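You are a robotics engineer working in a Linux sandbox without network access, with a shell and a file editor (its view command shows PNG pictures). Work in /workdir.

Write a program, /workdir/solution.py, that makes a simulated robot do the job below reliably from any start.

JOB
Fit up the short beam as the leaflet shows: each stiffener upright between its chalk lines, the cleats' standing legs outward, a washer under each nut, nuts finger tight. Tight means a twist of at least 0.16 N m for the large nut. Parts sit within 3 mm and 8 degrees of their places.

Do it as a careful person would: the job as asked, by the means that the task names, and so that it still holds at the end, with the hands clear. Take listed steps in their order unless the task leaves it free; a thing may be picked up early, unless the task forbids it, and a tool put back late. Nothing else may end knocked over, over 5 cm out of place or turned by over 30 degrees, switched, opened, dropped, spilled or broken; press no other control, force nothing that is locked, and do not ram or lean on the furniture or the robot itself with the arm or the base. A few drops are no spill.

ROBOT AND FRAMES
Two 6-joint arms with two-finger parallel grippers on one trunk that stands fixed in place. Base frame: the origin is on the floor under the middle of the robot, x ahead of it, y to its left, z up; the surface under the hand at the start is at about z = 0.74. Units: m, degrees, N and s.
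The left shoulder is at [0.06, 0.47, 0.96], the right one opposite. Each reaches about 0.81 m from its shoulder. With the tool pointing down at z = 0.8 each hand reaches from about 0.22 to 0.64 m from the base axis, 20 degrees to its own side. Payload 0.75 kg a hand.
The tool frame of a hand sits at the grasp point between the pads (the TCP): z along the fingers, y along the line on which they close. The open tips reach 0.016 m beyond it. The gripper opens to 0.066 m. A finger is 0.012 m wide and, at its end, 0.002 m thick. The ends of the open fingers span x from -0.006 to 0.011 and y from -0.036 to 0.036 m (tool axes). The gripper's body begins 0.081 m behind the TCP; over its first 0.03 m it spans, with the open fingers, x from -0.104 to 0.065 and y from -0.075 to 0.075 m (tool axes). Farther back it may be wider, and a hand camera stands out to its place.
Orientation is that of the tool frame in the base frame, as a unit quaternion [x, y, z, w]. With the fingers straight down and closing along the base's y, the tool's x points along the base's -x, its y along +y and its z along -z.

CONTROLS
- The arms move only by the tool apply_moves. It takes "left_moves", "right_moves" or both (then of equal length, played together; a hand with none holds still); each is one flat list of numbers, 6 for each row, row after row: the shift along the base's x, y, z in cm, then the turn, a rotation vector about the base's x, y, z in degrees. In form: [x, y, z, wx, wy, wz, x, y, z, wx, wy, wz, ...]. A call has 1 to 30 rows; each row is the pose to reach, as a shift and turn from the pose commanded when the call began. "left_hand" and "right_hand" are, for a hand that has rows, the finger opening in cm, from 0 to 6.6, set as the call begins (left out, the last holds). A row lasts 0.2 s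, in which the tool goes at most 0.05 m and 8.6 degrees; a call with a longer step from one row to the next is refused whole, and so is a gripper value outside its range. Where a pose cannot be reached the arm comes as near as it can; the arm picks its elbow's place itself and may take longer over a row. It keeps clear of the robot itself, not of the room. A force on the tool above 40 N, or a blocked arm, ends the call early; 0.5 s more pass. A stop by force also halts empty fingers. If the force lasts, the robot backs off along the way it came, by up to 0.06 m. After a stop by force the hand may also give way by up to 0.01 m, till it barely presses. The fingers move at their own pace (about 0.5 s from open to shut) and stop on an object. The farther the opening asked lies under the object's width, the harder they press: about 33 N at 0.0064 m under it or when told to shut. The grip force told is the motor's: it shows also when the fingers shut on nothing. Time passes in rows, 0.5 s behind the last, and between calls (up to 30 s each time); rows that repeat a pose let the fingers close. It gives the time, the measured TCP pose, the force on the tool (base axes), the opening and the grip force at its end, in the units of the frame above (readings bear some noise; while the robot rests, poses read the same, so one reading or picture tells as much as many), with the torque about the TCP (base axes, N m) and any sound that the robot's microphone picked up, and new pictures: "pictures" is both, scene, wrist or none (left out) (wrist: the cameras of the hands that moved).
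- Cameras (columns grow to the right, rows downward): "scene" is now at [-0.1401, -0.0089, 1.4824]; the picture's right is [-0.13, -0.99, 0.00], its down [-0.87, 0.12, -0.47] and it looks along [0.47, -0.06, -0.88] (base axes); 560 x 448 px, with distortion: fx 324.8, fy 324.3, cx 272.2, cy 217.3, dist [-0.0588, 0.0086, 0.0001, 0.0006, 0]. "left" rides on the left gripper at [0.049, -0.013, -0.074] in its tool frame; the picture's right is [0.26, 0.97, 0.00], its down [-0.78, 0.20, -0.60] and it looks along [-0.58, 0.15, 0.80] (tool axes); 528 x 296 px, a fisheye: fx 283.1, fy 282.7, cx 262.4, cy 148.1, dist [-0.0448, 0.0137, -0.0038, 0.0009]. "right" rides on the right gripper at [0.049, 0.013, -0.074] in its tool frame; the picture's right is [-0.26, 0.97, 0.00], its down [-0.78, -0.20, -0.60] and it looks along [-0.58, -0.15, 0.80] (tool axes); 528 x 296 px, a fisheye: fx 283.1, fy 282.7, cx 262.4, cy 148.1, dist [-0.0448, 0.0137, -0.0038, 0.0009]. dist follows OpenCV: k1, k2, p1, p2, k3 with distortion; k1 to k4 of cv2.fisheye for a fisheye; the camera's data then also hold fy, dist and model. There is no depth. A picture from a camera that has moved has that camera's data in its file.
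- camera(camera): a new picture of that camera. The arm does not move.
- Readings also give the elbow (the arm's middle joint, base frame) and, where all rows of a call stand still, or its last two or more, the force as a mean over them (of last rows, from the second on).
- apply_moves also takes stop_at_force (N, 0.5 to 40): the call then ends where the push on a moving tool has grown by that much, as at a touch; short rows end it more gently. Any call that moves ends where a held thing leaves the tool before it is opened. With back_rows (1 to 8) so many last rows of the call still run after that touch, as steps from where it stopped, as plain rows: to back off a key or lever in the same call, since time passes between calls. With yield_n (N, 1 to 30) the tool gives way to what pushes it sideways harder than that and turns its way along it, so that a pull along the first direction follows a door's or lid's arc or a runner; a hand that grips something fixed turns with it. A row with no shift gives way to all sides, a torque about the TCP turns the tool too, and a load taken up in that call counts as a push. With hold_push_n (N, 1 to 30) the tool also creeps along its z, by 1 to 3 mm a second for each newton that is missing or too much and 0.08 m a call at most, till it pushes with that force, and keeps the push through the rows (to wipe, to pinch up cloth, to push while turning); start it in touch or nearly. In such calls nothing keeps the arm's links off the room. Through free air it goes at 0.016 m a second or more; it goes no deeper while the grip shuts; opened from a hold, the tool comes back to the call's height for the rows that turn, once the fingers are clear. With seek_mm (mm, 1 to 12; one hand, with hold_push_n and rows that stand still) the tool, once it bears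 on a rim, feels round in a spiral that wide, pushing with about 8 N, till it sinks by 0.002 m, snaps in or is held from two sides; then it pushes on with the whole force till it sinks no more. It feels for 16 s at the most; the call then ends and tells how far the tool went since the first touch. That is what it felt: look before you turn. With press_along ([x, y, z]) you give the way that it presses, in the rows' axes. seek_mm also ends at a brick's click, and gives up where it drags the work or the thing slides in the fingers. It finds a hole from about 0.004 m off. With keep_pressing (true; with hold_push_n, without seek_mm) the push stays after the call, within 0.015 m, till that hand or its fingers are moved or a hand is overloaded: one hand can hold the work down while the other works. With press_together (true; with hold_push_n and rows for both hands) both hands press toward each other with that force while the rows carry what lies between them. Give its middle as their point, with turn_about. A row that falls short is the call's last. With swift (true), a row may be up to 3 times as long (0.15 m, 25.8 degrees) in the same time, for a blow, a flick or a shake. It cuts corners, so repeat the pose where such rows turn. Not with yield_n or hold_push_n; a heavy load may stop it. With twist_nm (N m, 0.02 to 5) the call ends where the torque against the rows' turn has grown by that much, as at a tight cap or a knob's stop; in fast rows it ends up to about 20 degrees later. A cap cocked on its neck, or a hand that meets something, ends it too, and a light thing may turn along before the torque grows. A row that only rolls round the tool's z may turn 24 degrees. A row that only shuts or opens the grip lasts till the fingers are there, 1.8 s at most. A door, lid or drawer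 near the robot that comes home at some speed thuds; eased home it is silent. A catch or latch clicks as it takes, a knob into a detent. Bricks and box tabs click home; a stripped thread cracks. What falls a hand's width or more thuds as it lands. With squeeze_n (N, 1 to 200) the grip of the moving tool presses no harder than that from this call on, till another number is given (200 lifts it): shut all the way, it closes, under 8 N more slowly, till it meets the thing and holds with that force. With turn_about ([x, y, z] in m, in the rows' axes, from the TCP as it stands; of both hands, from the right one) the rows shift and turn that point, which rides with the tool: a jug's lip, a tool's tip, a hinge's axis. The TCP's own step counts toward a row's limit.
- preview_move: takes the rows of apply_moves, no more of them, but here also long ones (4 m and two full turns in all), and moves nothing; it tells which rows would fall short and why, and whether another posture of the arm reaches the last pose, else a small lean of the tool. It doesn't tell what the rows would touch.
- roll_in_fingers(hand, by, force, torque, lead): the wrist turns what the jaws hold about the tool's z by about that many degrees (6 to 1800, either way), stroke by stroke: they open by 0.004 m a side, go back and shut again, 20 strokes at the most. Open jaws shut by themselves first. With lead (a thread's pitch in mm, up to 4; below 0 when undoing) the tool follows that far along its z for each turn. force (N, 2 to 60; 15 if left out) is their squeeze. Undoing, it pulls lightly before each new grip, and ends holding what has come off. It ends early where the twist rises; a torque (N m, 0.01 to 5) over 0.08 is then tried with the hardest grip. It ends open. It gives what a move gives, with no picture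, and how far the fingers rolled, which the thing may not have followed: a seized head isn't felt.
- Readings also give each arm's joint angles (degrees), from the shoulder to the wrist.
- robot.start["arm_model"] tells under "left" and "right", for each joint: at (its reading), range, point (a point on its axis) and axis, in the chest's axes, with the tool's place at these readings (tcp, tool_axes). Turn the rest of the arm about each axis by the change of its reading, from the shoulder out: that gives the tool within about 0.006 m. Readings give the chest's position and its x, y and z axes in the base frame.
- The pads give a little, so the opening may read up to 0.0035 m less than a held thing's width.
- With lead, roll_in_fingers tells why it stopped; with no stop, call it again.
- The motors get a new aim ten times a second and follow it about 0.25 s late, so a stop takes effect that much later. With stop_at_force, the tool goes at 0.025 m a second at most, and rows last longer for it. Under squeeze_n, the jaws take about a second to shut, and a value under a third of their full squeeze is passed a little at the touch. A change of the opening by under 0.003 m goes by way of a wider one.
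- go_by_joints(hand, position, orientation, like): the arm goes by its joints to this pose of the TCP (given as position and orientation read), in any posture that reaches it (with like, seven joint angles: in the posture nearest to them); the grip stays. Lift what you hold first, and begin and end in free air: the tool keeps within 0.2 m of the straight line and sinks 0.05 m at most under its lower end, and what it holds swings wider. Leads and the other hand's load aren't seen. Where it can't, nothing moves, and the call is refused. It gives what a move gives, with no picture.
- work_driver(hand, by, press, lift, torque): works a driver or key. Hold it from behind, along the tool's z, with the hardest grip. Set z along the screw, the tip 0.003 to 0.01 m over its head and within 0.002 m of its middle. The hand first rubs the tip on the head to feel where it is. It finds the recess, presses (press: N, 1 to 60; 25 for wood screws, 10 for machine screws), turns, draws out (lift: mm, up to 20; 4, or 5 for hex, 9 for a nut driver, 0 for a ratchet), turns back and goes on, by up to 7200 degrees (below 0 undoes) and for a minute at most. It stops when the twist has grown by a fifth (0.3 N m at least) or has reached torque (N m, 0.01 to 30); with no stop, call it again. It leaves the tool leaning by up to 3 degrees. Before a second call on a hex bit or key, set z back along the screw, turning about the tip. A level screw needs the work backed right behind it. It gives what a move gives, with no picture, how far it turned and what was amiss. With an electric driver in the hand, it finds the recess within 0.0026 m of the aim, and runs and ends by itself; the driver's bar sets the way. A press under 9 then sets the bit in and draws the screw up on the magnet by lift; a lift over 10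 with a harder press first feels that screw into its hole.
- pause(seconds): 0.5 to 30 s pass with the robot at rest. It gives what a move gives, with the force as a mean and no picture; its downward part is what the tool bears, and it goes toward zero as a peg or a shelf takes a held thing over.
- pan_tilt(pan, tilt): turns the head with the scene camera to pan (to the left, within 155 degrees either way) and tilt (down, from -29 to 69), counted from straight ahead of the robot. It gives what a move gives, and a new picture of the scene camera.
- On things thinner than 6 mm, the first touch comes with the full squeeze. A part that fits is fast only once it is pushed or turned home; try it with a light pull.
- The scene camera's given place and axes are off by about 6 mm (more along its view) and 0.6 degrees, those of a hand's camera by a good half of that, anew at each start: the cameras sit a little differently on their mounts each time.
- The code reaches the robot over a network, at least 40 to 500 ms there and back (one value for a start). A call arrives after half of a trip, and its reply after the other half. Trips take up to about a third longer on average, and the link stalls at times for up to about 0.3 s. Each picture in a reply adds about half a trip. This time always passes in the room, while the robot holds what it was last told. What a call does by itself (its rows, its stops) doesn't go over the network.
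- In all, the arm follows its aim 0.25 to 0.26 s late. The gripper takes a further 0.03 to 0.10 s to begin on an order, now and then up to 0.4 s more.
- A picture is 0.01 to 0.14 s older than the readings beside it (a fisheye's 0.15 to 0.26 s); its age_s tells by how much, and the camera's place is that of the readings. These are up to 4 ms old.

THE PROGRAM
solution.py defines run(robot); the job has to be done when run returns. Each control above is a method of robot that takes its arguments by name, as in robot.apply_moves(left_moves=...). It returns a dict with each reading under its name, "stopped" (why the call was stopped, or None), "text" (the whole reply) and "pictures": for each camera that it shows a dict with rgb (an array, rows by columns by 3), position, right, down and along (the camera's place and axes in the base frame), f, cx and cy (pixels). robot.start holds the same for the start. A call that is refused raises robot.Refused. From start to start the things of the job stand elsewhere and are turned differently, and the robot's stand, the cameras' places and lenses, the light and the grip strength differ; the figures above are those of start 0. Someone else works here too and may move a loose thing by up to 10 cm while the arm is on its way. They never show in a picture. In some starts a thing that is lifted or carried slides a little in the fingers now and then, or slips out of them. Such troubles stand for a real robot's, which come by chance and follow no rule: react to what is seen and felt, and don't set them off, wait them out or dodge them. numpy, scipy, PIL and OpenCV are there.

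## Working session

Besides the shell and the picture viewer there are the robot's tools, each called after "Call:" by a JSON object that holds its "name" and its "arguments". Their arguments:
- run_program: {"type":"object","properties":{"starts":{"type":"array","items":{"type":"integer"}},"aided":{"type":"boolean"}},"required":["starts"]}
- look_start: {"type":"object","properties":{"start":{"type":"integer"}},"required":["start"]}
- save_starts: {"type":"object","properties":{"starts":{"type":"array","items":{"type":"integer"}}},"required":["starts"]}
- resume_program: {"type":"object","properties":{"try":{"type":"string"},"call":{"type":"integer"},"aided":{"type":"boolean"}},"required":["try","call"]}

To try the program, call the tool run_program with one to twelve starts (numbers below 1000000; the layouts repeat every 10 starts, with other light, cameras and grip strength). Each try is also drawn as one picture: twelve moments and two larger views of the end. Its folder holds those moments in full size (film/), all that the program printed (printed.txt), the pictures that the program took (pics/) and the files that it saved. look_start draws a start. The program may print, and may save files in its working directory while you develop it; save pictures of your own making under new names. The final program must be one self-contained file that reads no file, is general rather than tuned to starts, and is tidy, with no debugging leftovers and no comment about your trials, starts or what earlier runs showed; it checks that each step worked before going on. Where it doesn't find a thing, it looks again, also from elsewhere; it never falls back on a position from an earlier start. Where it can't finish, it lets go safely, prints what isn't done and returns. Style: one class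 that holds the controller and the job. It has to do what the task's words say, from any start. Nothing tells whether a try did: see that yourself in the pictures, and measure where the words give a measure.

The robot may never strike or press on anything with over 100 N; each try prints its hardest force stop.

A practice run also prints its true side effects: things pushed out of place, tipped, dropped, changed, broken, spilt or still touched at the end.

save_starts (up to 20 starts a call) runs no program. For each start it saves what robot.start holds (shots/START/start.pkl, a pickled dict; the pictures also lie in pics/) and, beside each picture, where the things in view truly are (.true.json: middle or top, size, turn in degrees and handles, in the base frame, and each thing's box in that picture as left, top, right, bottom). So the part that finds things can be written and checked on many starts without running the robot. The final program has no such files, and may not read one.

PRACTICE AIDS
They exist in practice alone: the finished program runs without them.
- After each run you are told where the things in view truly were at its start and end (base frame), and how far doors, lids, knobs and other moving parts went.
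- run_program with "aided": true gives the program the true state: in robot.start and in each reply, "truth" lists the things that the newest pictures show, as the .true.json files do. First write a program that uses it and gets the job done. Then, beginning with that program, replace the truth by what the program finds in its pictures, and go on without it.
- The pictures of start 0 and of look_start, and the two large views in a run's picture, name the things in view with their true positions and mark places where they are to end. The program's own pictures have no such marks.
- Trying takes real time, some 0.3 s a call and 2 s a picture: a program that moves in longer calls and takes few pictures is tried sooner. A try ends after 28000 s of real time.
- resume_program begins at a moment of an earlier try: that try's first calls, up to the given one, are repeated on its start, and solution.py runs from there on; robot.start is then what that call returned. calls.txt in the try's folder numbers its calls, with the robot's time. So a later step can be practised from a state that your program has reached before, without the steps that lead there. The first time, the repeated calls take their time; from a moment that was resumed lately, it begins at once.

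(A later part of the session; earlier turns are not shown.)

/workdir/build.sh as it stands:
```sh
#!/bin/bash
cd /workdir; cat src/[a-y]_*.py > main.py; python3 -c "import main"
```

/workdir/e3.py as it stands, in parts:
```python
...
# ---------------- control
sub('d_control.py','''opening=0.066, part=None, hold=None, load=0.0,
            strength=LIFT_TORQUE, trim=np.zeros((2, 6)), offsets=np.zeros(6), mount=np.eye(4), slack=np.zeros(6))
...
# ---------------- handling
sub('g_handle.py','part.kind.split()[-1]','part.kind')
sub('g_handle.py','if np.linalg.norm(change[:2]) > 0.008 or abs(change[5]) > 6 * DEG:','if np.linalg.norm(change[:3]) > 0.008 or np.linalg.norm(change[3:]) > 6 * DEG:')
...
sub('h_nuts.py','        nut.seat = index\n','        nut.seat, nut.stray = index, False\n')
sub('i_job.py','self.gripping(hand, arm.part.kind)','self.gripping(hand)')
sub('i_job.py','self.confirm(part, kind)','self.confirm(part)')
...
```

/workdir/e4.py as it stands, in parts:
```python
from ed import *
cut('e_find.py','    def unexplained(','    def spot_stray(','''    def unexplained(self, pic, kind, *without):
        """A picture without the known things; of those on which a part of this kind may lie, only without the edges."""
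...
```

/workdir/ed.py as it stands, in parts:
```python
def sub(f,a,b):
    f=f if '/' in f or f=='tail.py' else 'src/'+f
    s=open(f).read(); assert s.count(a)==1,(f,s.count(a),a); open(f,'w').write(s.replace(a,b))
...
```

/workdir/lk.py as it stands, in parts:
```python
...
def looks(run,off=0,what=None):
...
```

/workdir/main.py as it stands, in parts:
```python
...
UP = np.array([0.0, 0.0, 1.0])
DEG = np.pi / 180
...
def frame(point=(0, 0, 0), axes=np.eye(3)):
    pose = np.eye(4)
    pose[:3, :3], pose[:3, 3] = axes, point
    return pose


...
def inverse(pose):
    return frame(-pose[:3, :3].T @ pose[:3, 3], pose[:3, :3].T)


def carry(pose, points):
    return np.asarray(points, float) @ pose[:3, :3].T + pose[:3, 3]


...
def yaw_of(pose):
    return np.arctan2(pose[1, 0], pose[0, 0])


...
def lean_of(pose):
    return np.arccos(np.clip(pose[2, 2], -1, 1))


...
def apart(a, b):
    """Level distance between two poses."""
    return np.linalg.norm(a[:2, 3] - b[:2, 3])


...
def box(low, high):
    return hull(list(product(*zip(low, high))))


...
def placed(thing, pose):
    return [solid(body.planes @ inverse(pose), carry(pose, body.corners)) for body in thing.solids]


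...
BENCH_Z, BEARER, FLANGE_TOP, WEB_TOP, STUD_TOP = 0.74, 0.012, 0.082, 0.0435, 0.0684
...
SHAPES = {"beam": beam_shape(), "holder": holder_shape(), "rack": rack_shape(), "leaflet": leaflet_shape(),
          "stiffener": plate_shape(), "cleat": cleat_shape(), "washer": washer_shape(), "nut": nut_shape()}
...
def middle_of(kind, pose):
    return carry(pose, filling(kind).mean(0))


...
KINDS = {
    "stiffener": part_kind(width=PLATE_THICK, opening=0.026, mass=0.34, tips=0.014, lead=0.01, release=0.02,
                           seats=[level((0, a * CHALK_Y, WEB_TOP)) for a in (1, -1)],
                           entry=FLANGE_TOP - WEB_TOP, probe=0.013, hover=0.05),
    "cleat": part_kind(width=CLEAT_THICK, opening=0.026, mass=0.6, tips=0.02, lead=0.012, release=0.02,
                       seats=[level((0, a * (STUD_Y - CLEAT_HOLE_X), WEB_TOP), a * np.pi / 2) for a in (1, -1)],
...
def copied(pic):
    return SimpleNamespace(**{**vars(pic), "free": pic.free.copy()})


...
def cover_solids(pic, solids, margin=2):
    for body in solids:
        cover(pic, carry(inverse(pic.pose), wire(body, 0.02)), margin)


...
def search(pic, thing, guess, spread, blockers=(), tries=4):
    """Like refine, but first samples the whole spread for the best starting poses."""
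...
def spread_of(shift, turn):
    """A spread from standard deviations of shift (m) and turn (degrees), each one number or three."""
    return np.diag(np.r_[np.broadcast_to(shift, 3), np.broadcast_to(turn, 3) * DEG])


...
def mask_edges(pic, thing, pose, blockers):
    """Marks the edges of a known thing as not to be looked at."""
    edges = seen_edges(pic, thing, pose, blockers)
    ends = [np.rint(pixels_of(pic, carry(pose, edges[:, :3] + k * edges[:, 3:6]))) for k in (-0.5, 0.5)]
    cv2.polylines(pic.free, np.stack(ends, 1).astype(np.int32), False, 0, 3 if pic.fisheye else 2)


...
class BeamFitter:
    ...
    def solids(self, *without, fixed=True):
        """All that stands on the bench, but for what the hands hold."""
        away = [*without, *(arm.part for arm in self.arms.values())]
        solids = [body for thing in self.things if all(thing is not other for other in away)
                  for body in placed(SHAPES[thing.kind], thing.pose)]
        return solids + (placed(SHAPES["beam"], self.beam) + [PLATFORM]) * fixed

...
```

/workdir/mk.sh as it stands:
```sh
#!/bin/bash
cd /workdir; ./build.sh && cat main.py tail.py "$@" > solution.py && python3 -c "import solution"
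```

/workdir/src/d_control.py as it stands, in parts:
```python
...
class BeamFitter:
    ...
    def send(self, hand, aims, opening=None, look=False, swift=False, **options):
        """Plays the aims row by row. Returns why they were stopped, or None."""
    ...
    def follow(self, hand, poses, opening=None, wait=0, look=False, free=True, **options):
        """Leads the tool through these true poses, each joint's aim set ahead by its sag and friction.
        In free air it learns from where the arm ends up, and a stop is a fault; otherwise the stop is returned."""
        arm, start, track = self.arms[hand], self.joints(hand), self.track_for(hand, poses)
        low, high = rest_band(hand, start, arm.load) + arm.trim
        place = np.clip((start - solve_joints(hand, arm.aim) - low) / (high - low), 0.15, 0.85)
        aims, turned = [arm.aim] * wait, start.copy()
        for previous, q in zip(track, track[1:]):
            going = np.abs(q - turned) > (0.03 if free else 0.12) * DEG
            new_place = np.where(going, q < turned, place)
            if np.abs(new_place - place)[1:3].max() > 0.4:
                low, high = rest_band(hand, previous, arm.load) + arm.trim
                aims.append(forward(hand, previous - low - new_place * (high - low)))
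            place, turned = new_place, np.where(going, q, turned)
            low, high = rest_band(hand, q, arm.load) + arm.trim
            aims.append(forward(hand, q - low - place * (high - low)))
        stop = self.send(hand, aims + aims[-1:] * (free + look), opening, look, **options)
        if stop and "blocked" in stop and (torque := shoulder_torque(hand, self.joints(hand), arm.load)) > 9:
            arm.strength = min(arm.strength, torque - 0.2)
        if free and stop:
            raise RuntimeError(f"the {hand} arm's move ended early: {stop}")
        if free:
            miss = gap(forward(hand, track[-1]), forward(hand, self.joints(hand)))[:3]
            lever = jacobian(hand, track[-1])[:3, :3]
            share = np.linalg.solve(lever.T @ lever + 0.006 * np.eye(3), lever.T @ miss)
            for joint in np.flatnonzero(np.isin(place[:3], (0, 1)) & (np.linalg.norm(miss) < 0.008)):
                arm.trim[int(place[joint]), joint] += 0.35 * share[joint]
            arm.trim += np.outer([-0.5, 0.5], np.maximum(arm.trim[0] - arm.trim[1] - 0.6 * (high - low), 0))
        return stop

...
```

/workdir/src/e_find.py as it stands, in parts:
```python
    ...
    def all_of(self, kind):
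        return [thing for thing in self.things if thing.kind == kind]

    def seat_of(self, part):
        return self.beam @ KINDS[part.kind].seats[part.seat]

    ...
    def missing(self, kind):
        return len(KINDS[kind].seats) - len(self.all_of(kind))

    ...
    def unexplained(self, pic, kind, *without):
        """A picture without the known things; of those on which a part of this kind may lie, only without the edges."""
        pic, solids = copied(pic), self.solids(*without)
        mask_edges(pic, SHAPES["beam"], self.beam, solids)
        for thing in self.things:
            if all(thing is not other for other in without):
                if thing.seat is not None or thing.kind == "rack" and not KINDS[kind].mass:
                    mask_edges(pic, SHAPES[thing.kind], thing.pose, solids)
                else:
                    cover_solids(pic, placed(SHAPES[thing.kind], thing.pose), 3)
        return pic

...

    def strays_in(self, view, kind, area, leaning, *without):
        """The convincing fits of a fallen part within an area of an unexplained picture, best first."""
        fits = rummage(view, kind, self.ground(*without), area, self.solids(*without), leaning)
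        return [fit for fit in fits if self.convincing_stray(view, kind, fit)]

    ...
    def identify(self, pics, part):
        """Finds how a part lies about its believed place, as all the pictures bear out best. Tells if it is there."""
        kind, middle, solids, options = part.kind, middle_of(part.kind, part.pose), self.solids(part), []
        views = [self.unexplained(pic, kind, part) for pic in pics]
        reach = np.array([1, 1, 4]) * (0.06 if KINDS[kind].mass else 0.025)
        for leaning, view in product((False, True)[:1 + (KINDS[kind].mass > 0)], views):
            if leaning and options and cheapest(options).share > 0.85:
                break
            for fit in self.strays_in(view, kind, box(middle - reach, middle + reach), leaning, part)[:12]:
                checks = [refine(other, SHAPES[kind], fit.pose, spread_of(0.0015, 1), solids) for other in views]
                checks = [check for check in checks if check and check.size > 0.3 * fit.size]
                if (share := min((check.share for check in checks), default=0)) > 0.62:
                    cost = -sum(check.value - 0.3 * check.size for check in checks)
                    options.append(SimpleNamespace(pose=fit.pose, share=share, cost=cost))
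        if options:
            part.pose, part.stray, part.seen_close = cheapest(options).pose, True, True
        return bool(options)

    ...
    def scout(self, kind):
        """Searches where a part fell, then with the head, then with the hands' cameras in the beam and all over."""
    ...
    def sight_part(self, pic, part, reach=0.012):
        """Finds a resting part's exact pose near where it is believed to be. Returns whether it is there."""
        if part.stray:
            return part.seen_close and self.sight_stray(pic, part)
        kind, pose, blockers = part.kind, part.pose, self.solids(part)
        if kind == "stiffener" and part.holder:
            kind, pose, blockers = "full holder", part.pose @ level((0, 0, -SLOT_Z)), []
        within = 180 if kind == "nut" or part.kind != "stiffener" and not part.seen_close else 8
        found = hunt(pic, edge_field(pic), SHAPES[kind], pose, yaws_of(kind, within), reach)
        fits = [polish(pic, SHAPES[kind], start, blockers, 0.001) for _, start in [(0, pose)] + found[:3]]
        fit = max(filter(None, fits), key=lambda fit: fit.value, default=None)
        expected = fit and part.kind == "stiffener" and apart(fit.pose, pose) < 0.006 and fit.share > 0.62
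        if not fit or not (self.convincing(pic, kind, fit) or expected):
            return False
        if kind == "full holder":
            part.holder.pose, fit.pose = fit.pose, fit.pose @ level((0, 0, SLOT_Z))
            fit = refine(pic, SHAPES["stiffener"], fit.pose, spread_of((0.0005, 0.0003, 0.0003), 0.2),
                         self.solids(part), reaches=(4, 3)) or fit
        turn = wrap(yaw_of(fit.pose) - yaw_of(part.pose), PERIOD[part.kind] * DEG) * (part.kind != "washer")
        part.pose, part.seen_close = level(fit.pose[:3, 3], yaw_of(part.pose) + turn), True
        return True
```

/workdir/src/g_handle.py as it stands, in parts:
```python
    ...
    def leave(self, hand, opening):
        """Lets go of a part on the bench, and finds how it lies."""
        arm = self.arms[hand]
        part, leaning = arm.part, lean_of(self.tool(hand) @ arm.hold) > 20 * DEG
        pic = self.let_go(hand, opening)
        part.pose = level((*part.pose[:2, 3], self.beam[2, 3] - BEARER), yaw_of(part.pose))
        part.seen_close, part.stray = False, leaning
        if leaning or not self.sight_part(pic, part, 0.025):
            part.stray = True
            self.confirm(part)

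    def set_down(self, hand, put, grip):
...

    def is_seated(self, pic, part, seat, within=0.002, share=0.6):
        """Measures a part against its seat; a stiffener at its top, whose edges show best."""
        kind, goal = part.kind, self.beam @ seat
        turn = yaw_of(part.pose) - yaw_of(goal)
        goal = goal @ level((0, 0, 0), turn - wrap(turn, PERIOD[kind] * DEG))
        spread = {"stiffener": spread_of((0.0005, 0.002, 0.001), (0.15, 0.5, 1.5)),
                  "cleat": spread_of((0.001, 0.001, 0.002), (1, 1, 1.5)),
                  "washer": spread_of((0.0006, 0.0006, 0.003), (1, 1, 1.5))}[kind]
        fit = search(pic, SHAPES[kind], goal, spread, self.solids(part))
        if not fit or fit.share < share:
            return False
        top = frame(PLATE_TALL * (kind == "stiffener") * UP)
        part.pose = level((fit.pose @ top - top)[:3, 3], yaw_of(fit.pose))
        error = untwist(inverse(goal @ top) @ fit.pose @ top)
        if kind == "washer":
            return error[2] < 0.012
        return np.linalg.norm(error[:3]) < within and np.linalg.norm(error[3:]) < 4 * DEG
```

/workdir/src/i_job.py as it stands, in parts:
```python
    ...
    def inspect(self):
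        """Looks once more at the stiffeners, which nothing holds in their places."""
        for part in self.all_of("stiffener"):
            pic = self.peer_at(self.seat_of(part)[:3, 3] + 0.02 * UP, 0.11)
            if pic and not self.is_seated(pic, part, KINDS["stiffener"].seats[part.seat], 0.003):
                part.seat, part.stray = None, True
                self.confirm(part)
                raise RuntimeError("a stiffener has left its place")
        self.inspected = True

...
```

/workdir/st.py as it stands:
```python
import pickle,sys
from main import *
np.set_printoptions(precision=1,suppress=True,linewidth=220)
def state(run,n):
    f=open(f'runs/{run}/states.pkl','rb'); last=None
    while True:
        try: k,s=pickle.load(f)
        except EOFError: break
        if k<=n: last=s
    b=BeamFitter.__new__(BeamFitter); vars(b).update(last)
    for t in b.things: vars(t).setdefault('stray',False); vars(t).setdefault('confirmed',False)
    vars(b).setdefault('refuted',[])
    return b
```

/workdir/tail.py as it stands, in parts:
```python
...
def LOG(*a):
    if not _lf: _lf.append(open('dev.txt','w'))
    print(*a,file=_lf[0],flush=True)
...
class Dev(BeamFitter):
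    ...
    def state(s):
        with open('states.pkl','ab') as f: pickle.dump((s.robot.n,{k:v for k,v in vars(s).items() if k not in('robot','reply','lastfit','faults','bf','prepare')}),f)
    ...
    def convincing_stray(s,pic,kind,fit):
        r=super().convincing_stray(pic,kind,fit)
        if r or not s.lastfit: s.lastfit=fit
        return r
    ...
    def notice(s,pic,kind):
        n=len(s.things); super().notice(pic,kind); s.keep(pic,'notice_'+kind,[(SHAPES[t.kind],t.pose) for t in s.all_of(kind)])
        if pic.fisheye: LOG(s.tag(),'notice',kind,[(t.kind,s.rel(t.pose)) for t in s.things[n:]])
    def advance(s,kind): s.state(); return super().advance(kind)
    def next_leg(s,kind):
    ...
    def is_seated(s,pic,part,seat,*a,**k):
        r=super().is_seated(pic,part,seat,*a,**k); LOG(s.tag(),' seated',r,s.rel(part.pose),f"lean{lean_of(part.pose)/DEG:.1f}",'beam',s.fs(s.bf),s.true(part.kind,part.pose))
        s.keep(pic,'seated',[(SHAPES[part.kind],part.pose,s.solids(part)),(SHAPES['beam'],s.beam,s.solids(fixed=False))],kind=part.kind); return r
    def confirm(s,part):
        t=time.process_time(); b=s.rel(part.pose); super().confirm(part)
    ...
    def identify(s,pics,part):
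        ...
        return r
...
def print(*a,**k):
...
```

```bash
cd /workdir && cat > e5.py <<'EOF'
from ed import *
sub('g_handle.py','''    def is_seated(self, pic, part, seat, within=0.002, share=0.6):
        """Measures a part against its seat; a stiffener at its top, whose edges show best."""''','''    def is_seated(self, pic, part, seat, within=0.002, share=0.6):
        """Measures a part against its seat; a stiffener at its top, whose edges show best.
        A part that is not seen there at all counts as a stray."""''')
sub('g_handle.py','''        if not fit or fit.share < share:
            return False
        top = frame''','''        part.stray = not fit or fit.share < share
        if part.stray:
            return False
        top = frame''')
sub('g_handle.py','''        return np.linalg.norm(error[:3]) < within and np''','''        return np.linalg.norm(error[:3]) < within * (2 if kind == "cleat" else 1) and np''')
sub('i_job.py','''            part.stray = True
            self.confirm(part)
            raise RuntimeError(f"the {kind} is not on its seat")''','''            if part.stray:
                self.confirm(part)
            raise RuntimeError(f"the {kind} is not on its seat")''')
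sub('i_job.py','''            pic = self.peer_at(self.seat_of(part)[:3, 3] + 0.02 * UP, 0.11)
            if pic and not self.is_seated(pic, part, KINDS["stiffener"].seats[part.seat], 0.003):
                part.seat, part.stray = None, True
                self.confirm(part)
                raise RuntimeError("a stiffener has left its place")''','''            seat, middle = KINDS["stiffener"].seats[part.seat], middle_of("stiffener", part.pose)
            pics = (self.peer_at(middle, distance, shun) for distance, shun in ((0.11, None), (0.13, part.pose)))
            if not any(self.is_seated(pic, part, seat, 0.0027) for pic in pics if pic):
                part.seat = None
                if part.stray:
                    self.confirm(part)
                raise RuntimeError("a stiffener has left its place")''')
sub('e_find.py','''            for fit in self.strays_in(view, kind, box(middle - reach, middle + reach), leaning, part)[:12]:
''','''            fits = self.strays_in(view, kind, box(middle - reach, middle + reach), leaning, part)[:12]
            believed = search(view, SHAPES[kind], part.pose, spread_of(0.001, 0.5), solids)
            for fit in fits + [believed] * bool(believed and believed.share > 0.92 and believed.size > 25):
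''')
sub('e_find.py','''        return [fit for fit in fits if self.convincing_stray(view, kind, fit)]''','''        return [fit for fit in fits if self.convincing_stray(view, kind, fit) or self.spans_beam(kind, fit)]''')
sub('e_find.py','''    def strays_in(self''','''    def spans_beam(self, kind, fit):
        """Whether a fit is that of a stiffener standing square in the beam, where the flanges hide its ends."""
        pose = inverse(self.beam) @ fit.pose
        within = (np.abs(pose[:3, 3] - WEB_TOP * UP) < (0.004, 0.13, 0.003)).all() and abs(pose[0, 0]) > 0.98
        return kind == "stiffener" and within and lean_of(pose) < 3 * DEG and fit.share > 0.92 and fit.size > 40

    def strays_in(self''')
sub('e_find.py','''            if all(thing is not other for other in without):
                if thing.seat is not None or thing.kind == "rack" and not KINDS[kind].mass:
                    mask_edges(pic, SHAPES[thing.kind], thing.pose, solids)
                else:
                    cover_solids(pic, placed(SHAPES[thing.kind], thing.pose), 3)
''','''            if any(thing is other for other in without):
                continue
            below = self.dropped is not None and apart(thing.pose, frame(self.dropped)) < 0.12
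            if thing.seat is not None or below and (kind, thing.kind) in FLOORS:
                mask_edges(pic, SHAPES[thing.kind], thing.pose, solids)
            else:
                cover_solids(pic, placed(SHAPES[thing.kind], thing.pose), 3)
''')
sub('e_find.py','''            below = self.dropped is not None and apart(thing.pose, frame(self.dropped)) < 0.12
            if thing.seat is not None or below and (kind, thing.kind) in FLOORS:
''','''            below = self.dropped is not None and apart(thing.pose, frame(self.dropped)) < 0.12
            bears = (thing.kind == "cleat" and below) if kind == "stiffener" else (thing.kind == "rack" and light)
            if thing.seat is not None or bears:
''')
sub('e_find.py','''        pic, solids = copied(pic), self.solids(*without)
        mask_edges''','''        pic, solids, light = copied(pic), self.solids(*without), not KINDS[kind].mass
        mask_edges''')
sub('d_control.py','''        stop = self.send(hand, aims + aims[-1:] * (free + look), opening, look, **options)
''','''        stretched = track[-1][2] < -62 * DEG
        stop = self.send(hand, aims + aims[-1:] * (free * (1 + 5 * stretched) + look), opening, look, **options)
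''')
sub('tail.py','''    def advance(s,kind): s.state(); return''','''    def scout(s,kind):
        s.scouts=getattr(s,'scouts',0)
        super().scout(kind)
        if s.missing(kind):
            s.scouts+=1
            if s.scouts>=1: LOG('ABORT not found'); raise SystemExit
    def peer_at(s,*a,**k):
        if time.process_time()>1100: LOG('ABORT cpu'); raise SystemExit
        return super().peer_at(*a,**k)
    def advance(s,kind): s.state(); return''')
EOF
python3 e5.py && ./build.sh && cat > t30.py <<'EOF'
from lk import *
from st import state
import time
for run,n in (('025_start55',58),('025_start50',106)):
    Ls=looks('runs/'+run,0,['see']); Ls=[d for d in Ls if n-3<=d.n<=n][-2:]
    s=state(run,n); s.beam=Ls[-1].beam; s.things=Ls[-1].things
    for a in s.arms.values(): a.part=None
    part=min(s.all_of(Ls[-1].kind),key=lambda p:apart(p.pose,Ls[-1].guess)); kind=part.kind
    rel=lambda p:f"{(inverse(s.beam)@p)[:3,3]*1000} y{yaw_of(p)/DEG:.0f} L{lean_of(p)/DEG:.0f}"
    t=time.process_time(); print(s.identify([d.pic for d in Ls],part),rel(part.pose),time.process_time()-t)
for run,n in (('025_start55',60),('025_start600',31)):
    d=[d for d in looks('runs/'+run,0,['notice_stiffener']) if d.n==n][0]
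    s=state(run,n); s.beam=d.beam; s.things=d.things; s.refuted=[]; s.dropped=carry(s.beam,[-0.05,0.28,-0.012])
    for a in s.arms.values(): a.part=None
    k=len(s.things); s.notice(d.pic,'stiffener'); print([rel(t.pose) for t in s.things[k:]])
EOF
OMP_NUM_THREADS=1 python3 t30.py; python3 resume.py runs/025_start56
```

```text
True [  2.4 -43.2  43.7] y180 L0 6.428983749
True [   1.9 -162.2   43.2] y-89 L0 8.811597351
['[  3.3 -43.2  43.7] y-0 L0']
['[-22.1 276.9  -1.2] y102 L95']
[(17, 0), (32, 0), (56, 1), (74, 2), (85, 2), (96, 2), (114, 3), (132, 4), (145, 4), (159, 5), (172, 6), (190, 7), (207, 8), (209, 8), (223, 9), (369, 9), (371, 9), (382, 10), (414, 10), (439, 10), (764, 10), (767, 10), (780, 11), (925, 11), (926, 11), (940, 12)]
```

```bash
cd /workdir && ./mk.sh x3.py
```

```text
(no output)
```

Call:
{"name": "run_program", "arguments": {"starts": [601,602,603,604,606,608,609,500,502,505,507,508], "aided": true}}

```text
start 601: the program ran to its end; ended at 588 s after 200 calls; force stops 0; side effects: none; picture: runs/026_start601/film.png
truly, at the start (base frame, m): stiffener plate middle [0.35, 0.345, 0.762], turned -90.0 degrees; end cleat middle [0.452, 0.301, 0.765], turned 29.0 degrees; stiffener plate middle [0.35, -0.345, 0.762], turned -90.0 degrees; end cleat middle [0.535, -0.289, 0.765], turned 69.0 degrees; thick washer middle [0.32, 0.186, 0.758], turned -90.0 degrees; thick washer middle [0.32, 0.132, 0.758], turned -90.0 degrees; thick washer middle [0.32, 0.078, 0.758], turned -90.0 degrees; thick washer middle [0.32, 0.024, 0.758], turned -90.0 degrees; large nut middle [0.364, -0.045, 0.746], turned 138.0 degrees; large nut middle [0.437, -0.223, 0.746], turned 18.0 degrees; large nut middle [0.379, -0.2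, 0.746], turned 13.0 degrees; large nut middle [0.433, -0.307, 0.746], turned 30.0 degrees
truly, at the end (base frame, m): stiffener plate middle [0.495, 0.046, 0.814], turned 0.0 degrees; end cleat middle [0.496, 0.162, 0.82], turned 89.0 degrees; stiffener plate middle [0.495, -0.045, 0.814], turned -180.0 degrees; end cleat middle [0.496, -0.162, 0.82], turned -90.0 degrees; thick washer middle [0.32, 0.186, 0.758], turned -90.0 degrees; thick washer middle [0.32, 0.132, 0.758], turned -90.0 degrees; thick washer middle [0.32, 0.078, 0.758], turned -90.0 degrees; thick washer middle [0.32, 0.024, 0.758], turned -90.0 degrees; large nut middle [0.364, -0.045, 0.746], turned 138.0 degrees; large nut middle [0.436, -0.222, 0.746], turned 18.0 degrees; large nut middle [0.379, -0.2, 0.746], turned 13.0 degrees; large nut middle [0.433, -0.307, 0.746], turned 30.0 degrees
Trouble: injected drop
Trouble: injected drop
Trouble: injected drop
The beam is fitted up.

start 602: the program ran to its end; ended at 552 s after 150 calls; force stops 0; side effects: none; picture: runs/026_start602/film.png
truly, at the start (base frame, m): stiffener plate middle [0.35, 0.345, 0.762], turned -90.0 degrees; end cleat middle [0.498, 0.371, 0.765], turned -33.0 degrees; stiffener plate middle [0.35, -0.345, 0.762], turned -90.0 degrees; end cleat middle [0.535, -0.323, 0.765], turned 140.0 degrees; thick washer middle [0.32, 0.186, 0.758], turned -90.0 degrees; thick washer middle [0.32, 0.132, 0.758], turned -90.0 degrees; thick washer middle [0.32, 0.078, 0.758], turned -90.0 degrees; thick washer middle [0.32, 0.024, 0.758], turned -90.0 degrees; large nut middle [0.368, -0.045, 0.746], turned 85.0 degrees; large nut middle [0.292, -0.077, 0.746], turned 35.0 degrees; large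 nut middle [0.388, -0.178, 0.746], turned 31.0 degrees; large nut middle [0.315, -0.186, 0.746], turned 89.0 degrees
truly, at the end (base frame, m): stiffener plate middle [0.495, 0.043, 0.814], turned 0.0 degrees; end cleat middle [0.496, 0.162, 0.82], turned 90.0 degrees; stiffener plate middle [0.495, -0.046, 0.814], turned 180.0 degrees; end cleat middle [0.495, -0.163, 0.82], turned -90.0 degrees; thick washer middle [0.32, 0.186, 0.758], turned -90.0 degrees; thick washer middle [0.32, 0.132, 0.758], turned -90.0 degrees; thick washer middle [0.32, 0.078, 0.758], turned -90.0 degrees; thick washer middle [0.32, 0.024, 0.758], turned -90.0 degrees; large nut middle [0.368, -0.045, 0.746], turned 85.0 degrees; large nut middle [0.292, -0.077, 0.746], turned 35.0 degrees; large nut middle [0.388, -0.178, 0.746], turned 31.0 degrees; large nut middle [0.315, -0.186, 0.746], turned 89.0 degrees
Trouble: injected drop
Trouble: injected drop
Trouble: injected drop
Trouble: zero-size array to reduction operation maximum which has no identity
Trouble: zero-size array to reduction operation maximum which has no identity
The beam is fitted up.

start 603: the program ran to its end; ended at 306 s after 134 calls; force stops 0; side effects: none; picture: runs/026_start603/film.png
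truly, at the start (base frame, m): stiffener plate middle [0.3, 0.295, 0.762], turned -90.0 degrees; end cleat middle [0.449, 0.306, 0.765], turned -14.0 degrees; stiffener plate middle [0.3, -0.395, 0.762], turned -90.0 degrees; end cleat middle [0.408, -0.35, 0.765], turned -76.0 degrees; thick washer middle [0.27, 0.136, 0.758], turned -90.0 degrees; thick washer middle [0.27, 0.082, 0.758], turned -90.0 degrees; thick washer middle [0.27, 0.028, 0.758], turned -90.0 degrees; thick washer middle [0.27, -0.026, 0.758], turned -90.0 degrees; large nut middle [0.308, -0.089, 0.746], turned -19.0 degrees; large nut middle [0.267, -0.15, 0.746], turned -5.0 degrees; large nut middle [0.352, -0.259, 0.746], turned 3.0 degrees; large nut middle [0.266, -0.24, 0.746], turned 26.0 degrees; beam leaflet middle [0.665, -0.001, 0.873], turned -89.0 degrees
truly, at the end (base frame, m): stiffener plate middle [0.445, -0.004, 0.814], turned 0.0 degrees; end cleat middle [0.449, 0.306, 0.765], turned -14.0 degrees; stiffener plate middle [0.445, -0.092, 0.814], turned 180.0 degrees; end cleat middle [0.408, -0.35, 0.765], turned -76.0 degrees; thick washer middle [0.27, 0.136, 0.758], turned -90.0 degrees; thick washer middle [0.27, 0.082, 0.758], turned -90.0 degrees; thick washer middle [0.27, 0.028, 0.758], turned -90.0 degrees; thick washer middle [0.27, -0.026, 0.758], turned -90.0 degrees; large nut middle [0.308, -0.089, 0.746], turned -19.0 degrees; large nut middle [0.267, -0.15, 0.746], turned -5.0 degrees; large nut middle [0.352, -0.259, 0.746], turned 3.0 degrees; large nut middle [0.266, -0.24, 0.746], turned 26.0 degrees
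Trouble: injected drop
Trouble: the stiffener is not on its seat
Trouble: the hand did not get to the stiffener
Trouble: the stiffener is not on its seat
Trouble: the stiffener is not on its seat
Trouble: the stiffener is not on its seat
Trouble: the stiffener is not on its seat
Not done: 1 x stiffener, 2 x cleat

start 604: the program ran to its end; ended at 461 s after 133 calls; force stops 0; side effects: none; picture: runs/026_start604/film.png
truly, at the start (base frame, m): stiffener plate middle [0.4, 0.345, 0.762], turned -90.0 degrees; end cleat middle [0.637, 0.306, 0.765], turned -43.0 degrees; stiffener plate middle [0.4, -0.345, 0.762], turned -90.0 degrees; end cleat middle [0.605, -0.297, 0.765], turned 125.0 degrees; thick washer middle [0.37, 0.186, 0.758], turned -90.0 degrees; thick washer middle [0.37, 0.132, 0.758], turned -90.0 degrees; thick washer middle [0.37, 0.078, 0.758], turned -90.0 degrees; thick washer middle [0.37, 0.024, 0.758], turned -90.0 degrees; large nut middle [0.447, 0.019, 0.746], turned -14.0 degrees; large nut middle [0.359, -0.055, 0.746], turned 44.0 degrees; large nut middle [0.437, -0.167, 0.746], turned 52.0 degrees; large nut middle [0.47, -0.298, 0.746], turned 29.0 degrees
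truly, at the end (base frame, m): stiffener plate middle [0.514, 0.259, 0.744], turned -24.0 degrees; end cleat middle [0.637, 0.306, 0.765], turned -43.0 degrees; stiffener plate middle [0.4, -0.345, 0.762], turned -90.0 degrees; end cleat middle [0.605, -0.297, 0.765], turned 125.0 degrees; thick washer middle [0.37, 0.186, 0.758], turned -90.0 degrees; thick washer middle [0.37, 0.132, 0.758], turned -90.0 degrees; thick washer middle [0.37, 0.078, 0.758], turned -90.0 degrees; thick washer middle [0.37, 0.024, 0.758], turned -90.0 degrees; large nut middle [0.447, 0.019, 0.746], turned -14.0 degrees; large nut middle [0.359, -0.055, 0.746], turned 44.0 degrees; large nut middle [0.437, -0.167, 0.746], turned 52.0 degrees; large nut middle [0.47, -0.298, 0.746], turned 29.0 degrees
Trouble: injected drop
Trouble: the hand did not get to the stiffener
Trouble: the hand did not get to the stiffener
Not done: 2 x stiffener, 2 x cleat

start 606: the program ran to its end; ended at 456 s after 167 calls; force stops 0; side effects: none; picture: runs/026_start606/film.png
truly, at the start (base frame, m): stiffener plate middle [0.45, 0.245, 0.762], turned -90.0 degrees; end cleat middle [0.667, 0.215, 0.765], turned -101.0 degrees; stiffener plate middle [0.45, -0.445, 0.762], turned -90.0 degrees; end cleat middle [0.601, -0.422, 0.765], turned -73.0 degrees; thick washer middle [0.42, 0.086, 0.758], turned -90.0 degrees; thick washer middle [0.42, 0.032, 0.758], turned -90.0 degrees; thick washer middle [0.42, -0.022, 0.758], turned -90.0 degrees; thick washer middle [0.42, -0.076, 0.758], turned -90.0 degrees; large nut middle [0.381, -0.146, 0.746], turned -72.0 degrees; large nut middle [0.37, -0.203, 0.746], turned 27.0 degrees; large nut middle [0.436, -0.243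, 0.746], turned 1.0 degrees; large nut middle [0.504, -0.333, 0.746], turned 15.0 degrees
truly, at the end (base frame, m): stiffener plate middle [0.596, -0.055, 0.814], turned 180.0 degrees; end cleat middle [0.594, 0.062, 0.82], turned 90.0 degrees; stiffener plate middle [0.594, -0.146, 0.814], turned -180.0 degrees; end cleat middle [0.596, -0.263, 0.82], turned -90.0 degrees; thick washer middle [0.42, 0.086, 0.758], turned -90.0 degrees; thick washer middle [0.42, 0.032, 0.758], turned -90.0 degrees; thick washer middle [0.42, -0.022, 0.758], turned -90.0 degrees; thick washer middle [0.42, -0.076, 0.758], turned -90.0 degrees; large nut middle [0.381, -0.146, 0.746], turned -72.0 degrees; large nut middle [0.37, -0.203, 0.746], turned 27.0 degrees; large nut middle [0.436, -0.243, 0.746], turned 1.0 degrees; large nut middle [0.504, -0.333, 0.746], turned 15.0 degrees
Trouble: injected drop
Trouble: injected drop
Trouble: injected drop
The beam is fitted up.

start 608: the program ran to its end; ended at 662 s after 70 calls; force stops 0; side effects: none; picture: runs/026_start608/film.png
truly, at the start (base frame, m): stiffener plate middle [0.45, 0.345, 0.762], turned -90.0 degrees; end cleat middle [0.62, 0.324, 0.765], turned -178.0 degrees; stiffener plate middle [0.45, -0.345, 0.762], turned -90.0 degrees; end cleat middle [0.602, -0.367, 0.765], turned -100.0 degrees; thick washer middle [0.42, 0.186, 0.758], turned -90.0 degrees; thick washer middle [0.42, 0.132, 0.758], turned -90.0 degrees; thick washer middle [0.42, 0.078, 0.758], turned -90.0 degrees; thick washer middle [0.42, 0.024, 0.758], turned -90.0 degrees; large nut middle [0.461, -0.12, 0.746], turned 8.0 degrees; large nut middle [0.498, -0.01, 0.746], turned 49.0 degrees; large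 nut middle [0.469, -0.2, 0.746], turned 37.0 degrees; large nut middle [0.499, -0.276, 0.746], turned 164.0 degrees
truly, at the end (base frame, m): stiffener plate middle [0.54, 0.234, 0.744], turned -71.0 degrees; end cleat middle [0.623, 0.329, 0.765], turned -177.0 degrees; stiffener plate middle [0.45, -0.345, 0.762], turned -90.0 degrees; end cleat middle [0.602, -0.367, 0.765], turned -100.0 degrees; thick washer middle [0.42, 0.186, 0.758], turned -90.0 degrees; thick washer middle [0.42, 0.132, 0.758], turned -90.0 degrees; thick washer middle [0.42, 0.078, 0.758], turned -90.0 degrees; thick washer middle [0.42, 0.024, 0.758], turned -90.0 degrees; large nut middle [0.461, -0.12, 0.746], turned 8.0 degrees; large nut middle [0.498, -0.01, 0.746], turned 49.0 degrees; large nut middle [0.469, -0.2, 0.746], turned 37.0 degrees; large nut middle [0.499, -0.276, 0.746], turned 164.0 degrees
Trouble: injected drop

start 609: the program ran to its end; ended at 1363 s after 164 calls; force stops 0; side effects: none; picture: runs/026_start609/film.png
truly, at the start (base frame, m): stiffener plate middle [0.35, 0.395, 0.762], turned -90.0 degrees; end cleat middle [0.627, 0.36, 0.765], turned 97.0 degrees; stiffener plate middle [0.35, -0.295, 0.762], turned -90.0 degrees; end cleat middle [0.459, -0.188, 0.765], turned 5.0 degrees; thick washer middle [0.32, 0.236, 0.758], turned -90.0 degrees; thick washer middle [0.32, 0.182, 0.758], turned -90.0 degrees; thick washer middle [0.32, 0.128, 0.758], turned -90.0 degrees; thick washer middle [0.32, 0.074, 0.758], turned -90.0 degrees; large nut middle [0.344, 0.014, 0.746], turned 169.0 degrees; large nut middle [0.381, 0.081, 0.746], turned 11.0 degrees; large nut middle [0.374, -0.167, 0.746], turned 6.0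 degrees; large nut middle [0.27, -0.122, 0.746], turned 82.0 degrees; beam leaflet middle [0.74, 0.06, 0.873], turned -77.0 degrees
truly, at the end (base frame, m): stiffener plate middle [0.495, 0.095, 0.814], turned 0.0 degrees; end cleat middle [0.62, 0.52, 0.744], turned -113.0 degrees; stiffener plate middle [0.495, 0.004, 0.814], turned 180.0 degrees; end cleat middle [0.459, -0.188, 0.765], turned 5.0 degrees; thick washer middle [0.32, 0.236, 0.758], turned -90.0 degrees; thick washer middle [0.32, 0.182, 0.758], turned -90.0 degrees; thick washer middle [0.32, 0.128, 0.758], turned -90.0 degrees; thick washer middle [0.32, 0.074, 0.758], turned -90.0 degrees; large nut middle [0.344, 0.014, 0.746], turned 169.0 degrees; large nut middle [0.381, 0.081, 0.746], turned 11.0 degrees; large nut middle [0.374, -0.167, 0.746], turned 6.0 degrees; large nut middle [0.27, -0.122, 0.746], turned 82.0 degrees; beam leaflet middle [0.74, 0.06, 0.873], turned -77.0 degrees
Trouble: injected drop
Trouble: the stiffener is not on its seat
Trouble: injected drop
Trouble: no way was found to move a cleat
Trouble: zero-size array to reduction operation maximum which has no identity
Trouble: no way was found to move a cleat

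start 500: the program ran to its end; ended at 1217 s after 429 calls; force stops 0; side effects: none; picture: runs/026_start500/film.png
truly, at the start (base frame, m): stiffener plate middle [0.3, 0.295, 0.762], turned -90.0 degrees; end cleat middle [0.418, 0.22, 0.765], turned -128.0 degrees; stiffener plate middle [0.3, -0.395, 0.762], turned -90.0 degrees; end cleat middle [0.492, -0.298, 0.765], turned 25.0 degrees; thick washer middle [0.27, 0.136, 0.758], turned -90.0 degrees; thick washer middle [0.27, 0.082, 0.758], turned -90.0 degrees; thick washer middle [0.27, 0.028, 0.758], turned -90.0 degrees; thick washer middle [0.27, -0.026, 0.758], turned -90.0 degrees; large nut middle [0.35, -0.04, 0.746], turned -119.0 degrees; large nut middle [0.26, -0.122, 0.746], turned -15.0 degrees; large nut middle [0.374, -0.26, 0.746], turned 1.0 degrees; large nut middle [0.236, -0.258, 0.746], turned 17.0 degrees; beam leaflet middle [0.674, 0.011, 0.873], turned -76.0 degrees
truly, at the end (base frame, m): stiffener plate middle [0.445, -0.004, 0.814], turned 0.0 degrees; end cleat middle [0.446, 0.113, 0.82], turned 90.0 degrees; stiffener plate middle [0.446, -0.095, 0.814], turned -180.0 degrees; end cleat middle [0.446, -0.213, 0.82], turned -90.0 degrees; thick washer middle [0.417, 0.101, 0.803], turned -38.0 degrees; thick washer middle [0.473, 0.1, 0.803], turned -24.0 degrees; thick washer middle [0.472, -0.2, 0.803], turned 53.0 degrees; thick washer middle [0.418, -0.199, 0.803], turned -161.0 degrees; large nut middle [0.473, 0.1, 0.822], turned -175.0 degrees; large nut middle [0.417, 0.1, 0.824], turned 83.0 degrees; large nut middle [0.473, -0.2, 0.822], turned -99.0 degrees; large nut middle [0.417, -0.2, 0.822], turned 88.0 degrees
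Trouble: the right arm's move ended early: stopped in row 10 (right hand): the held thing left the tool; the commanded pose is now the measured one
Trouble: injected drop
Trouble: injected drop
Trouble: the hand did not get to the nut
Trouble: injected drop
Trouble: injected drop
Trouble: the left arm's move ended early: stopped in row 1 (left hand): the held thing left the tool; the commanded pose is now the measured one
Trouble: injected drop
The beam is fitted up.

start 502: the program ran to its end; ended at 1174 s after 352 calls; force stops 0; side effects: none; picture: runs/026_start502/film.png
truly, at the start (base frame, m): stiffener plate middle [0.35, 0.345, 0.762], turned -90.0 degrees; end cleat middle [0.498, 0.371, 0.765], turned -33.0 degrees; stiffener plate middle [0.35, -0.345, 0.762], turned -90.0 degrees; end cleat middle [0.535, -0.323, 0.765], turned 140.0 degrees; thick washer middle [0.32, 0.186, 0.758], turned -90.0 degrees; thick washer middle [0.32, 0.132, 0.758], turned -90.0 degrees; thick washer middle [0.32, 0.078, 0.758], turned -90.0 degrees; thick washer middle [0.32, 0.024, 0.758], turned -90.0 degrees; large nut middle [0.368, -0.045, 0.746], turned 85.0 degrees; large nut middle [0.292, -0.077, 0.746], turned 35.0 degrees; large nut middle [0.388, -0.178, 0.746], turned 31.0 degrees; large nut middle [0.315, -0.186, 0.746], turned 89.0 degrees
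truly, at the end (base frame, m): stiffener plate middle [0.495, 0.044, 0.814], turned 0.0 degrees; end cleat middle [0.496, 0.163, 0.82], turned 89.0 degrees; stiffener plate middle [0.495, -0.045, 0.814], turned 180.0 degrees; end cleat middle [0.496, -0.163, 0.82], turned -90.0 degrees; thick washer middle [0.468, 0.15, 0.803], turned -32.0 degrees; thick washer middle [0.524, 0.15, 0.803], turned 140.0 degrees; thick washer middle [0.467, -0.151, 0.803], turned -114.0 degrees; thick washer middle [0.523, -0.15, 0.803], turned -165.0 degrees; large nut middle [0.443, 0.002, 0.802], turned 101.0 degrees; large nut middle [0.467, 0.15, 0.822], turned -115.0 degrees; large nut middle [0.523, -0.15, 0.823], turned 68.0 degrees
Trouble: injected drop
Trouble: injected drop
Trouble: injected drop
Trouble: injected drop
Trouble: injected drop
Trouble: injected drop

start 505: the program ran to its end; ended at 638 s after 192 calls; force stops 0; side effects: none; picture: runs/026_start505/film.png
truly, at the start (base frame, m): stiffener plate middle [0.3, 0.295, 0.762], turned -90.0 degrees; end cleat middle [0.568, 0.253, 0.765], turned -166.0 degrees; stiffener plate middle [0.3, -0.395, 0.762], turned -90.0 degrees; end cleat middle [0.415, -0.321, 0.765], turned 19.0 degrees; thick washer middle [0.27, 0.136, 0.758], turned -90.0 degrees; thick washer middle [0.27, 0.082, 0.758], turned -90.0 degrees; thick washer middle [0.27, 0.028, 0.758], turned -90.0 degrees; thick washer middle [0.27, -0.026, 0.758], turned -90.0 degrees; large nut middle [0.324, -0.02, 0.746], turned 15.0 degrees; large nut middle [0.345, -0.222, 0.746], turned 42.0 degrees; large nut middle [0.219, -0.161, 0.746], turned 24.0 degrees; large nut middle [0.224, -0.222, 0.746], turned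 33.0 degrees; beam leaflet middle [0.663, -0.114, 0.873], turned -92.0 degrees
truly, at the end (base frame, m): stiffener plate middle [0.445, -0.005, 0.814], turned 0.0 degrees; end cleat middle [0.445, 0.113, 0.82], turned 91.0 degrees; stiffener plate middle [0.444, -0.094, 0.814], turned -180.0 degrees; end cleat middle [0.446, -0.212, 0.82], turned -89.0 degrees; thick washer middle [0.447, 0.099, 0.803], turned -43.0 degrees; thick washer middle [0.416, 0.1, 0.803], turned -37.0 degrees; thick washer middle [0.415, -0.188, 0.814], turned -42.0 degrees; thick washer middle [0.27, -0.026, 0.758], turned -90.0 degrees; large nut middle [0.324, -0.02, 0.746], turned 15.0 degrees; large nut middle [0.345, -0.222, 0.746], turned 42.0 degrees; large nut middle [0.219, -0.161, 0.746], turned 24.0 degrees; large nut middle [0.224, -0.222, 0.746], turned 33.0 degrees
Trouble: the left arm's move ended early: stopped in row 16 (left hand): the held thing left the tool; the commanded pose is now the measured one
Trouble: injected drop
Trouble: injected drop

start 507: the program ran to its end; ended at 762 s after 275 calls; force stops 0; side effects: none; picture: runs/026_start507/film.png
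truly, at the start (base frame, m): stiffener plate middle [0.45, 0.295, 0.762], turned -90.0 degrees; end cleat middle [0.706, 0.299, 0.765], turned 25.0 degrees; stiffener plate middle [0.45, -0.395, 0.762], turned -90.0 degrees; end cleat middle [0.699, -0.393, 0.765], turned 112.0 degrees; thick washer middle [0.42, 0.136, 0.758], turned -90.0 degrees; thick washer middle [0.42, 0.082, 0.758], turned -90.0 degrees; thick washer middle [0.42, 0.028, 0.758], turned -90.0 degrees; thick washer middle [0.42, -0.026, 0.758], turned -90.0 degrees; large nut middle [0.474, -0.004, 0.746], turned 156.0 degrees; large nut middle [0.377, -0.107, 0.746], turned 18.0 degrees; large nut middle [0.503, -0.078, 0.747], turned 44.0 degrees; large nut middle [0.539, -0.298, 0.746], turned 44.0 degrees
truly, at the end (base frame, m): stiffener plate middle [0.595, -0.004, 0.814], turned 180.0 degrees; end cleat middle [0.595, 0.113, 0.82], turned 90.0 degrees; stiffener plate middle [0.595, -0.094, 0.814], turned -180.0 degrees; end cleat middle [0.596, -0.212, 0.82], turned -90.0 degrees; thick washer middle [0.421, 0.137, 0.758], turned -88.0 degrees; thick washer middle [0.42, -0.026, 0.758], turned -90.0 degrees; large nut middle [0.474, -0.004, 0.746], turned 156.0 degrees; large nut middle [0.377, -0.107, 0.746], turned 18.0 degrees; large nut middle [0.503, -0.078, 0.747], turned 44.0 degrees; large nut middle [0.539, -0.298, 0.746], turned 44.0 degrees
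Trouble: injected drop
Trouble: injected drop
Trouble: injected drop

start 508: the program ran to its end; ended at 547 s after 172 calls; force stops 0; side effects: none; picture: runs/026_start508/film.png
truly, at the start (base frame, m): stiffener plate middle [0.45, 0.345, 0.762], turned -90.0 degrees; end cleat middle [0.62, 0.324, 0.765], turned -178.0 degrees; stiffener plate middle [0.45, -0.345, 0.762], turned -90.0 degrees; end cleat middle [0.602, -0.367, 0.765], turned -100.0 degrees; thick washer middle [0.42, 0.186, 0.758], turned -90.0 degrees; thick washer middle [0.42, 0.132, 0.758], turned -90.0 degrees; thick washer middle [0.42, 0.078, 0.758], turned -90.0 degrees; thick washer middle [0.42, 0.024, 0.758], turned -90.0 degrees; large nut middle [0.461, -0.12, 0.746], turned 8.0 degrees; large nut middle [0.498, -0.01, 0.746], turned 49.0 degrees; large nut middle [0.469, -0.2, 0.746], turned 37.0 degrees; large nut middle [0.499, -0.276, 0.746], turned 164.0 degrees
truly, at the end (base frame, m): stiffener plate middle [0.595, 0.045, 0.814], turned 0.0 degrees; end cleat middle [0.595, 0.161, 0.82], turned 90.0 degrees; stiffener plate middle [0.595, -0.044, 0.814], turned 180.0 degrees; end cleat middle [0.596, -0.163, 0.82], turned -90.0 degrees; thick washer middle [0.42, 0.186, 0.758], turned -90.0 degrees; thick washer middle [0.42, 0.078, 0.758], turned -90.0 degrees; thick washer middle [0.42, 0.024, 0.758], turned -90.0 degrees; large nut middle [0.461, -0.12, 0.746], turned 8.0 degrees; large nut middle [0.498, -0.01, 0.746], turned 49.0 degrees; large nut middle [0.469, -0.2, 0.746], turned 37.0 degrees; large nut middle [0.499, -0.276, 0.746], turned 164.0 degrees
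Trouble: injected drop
```

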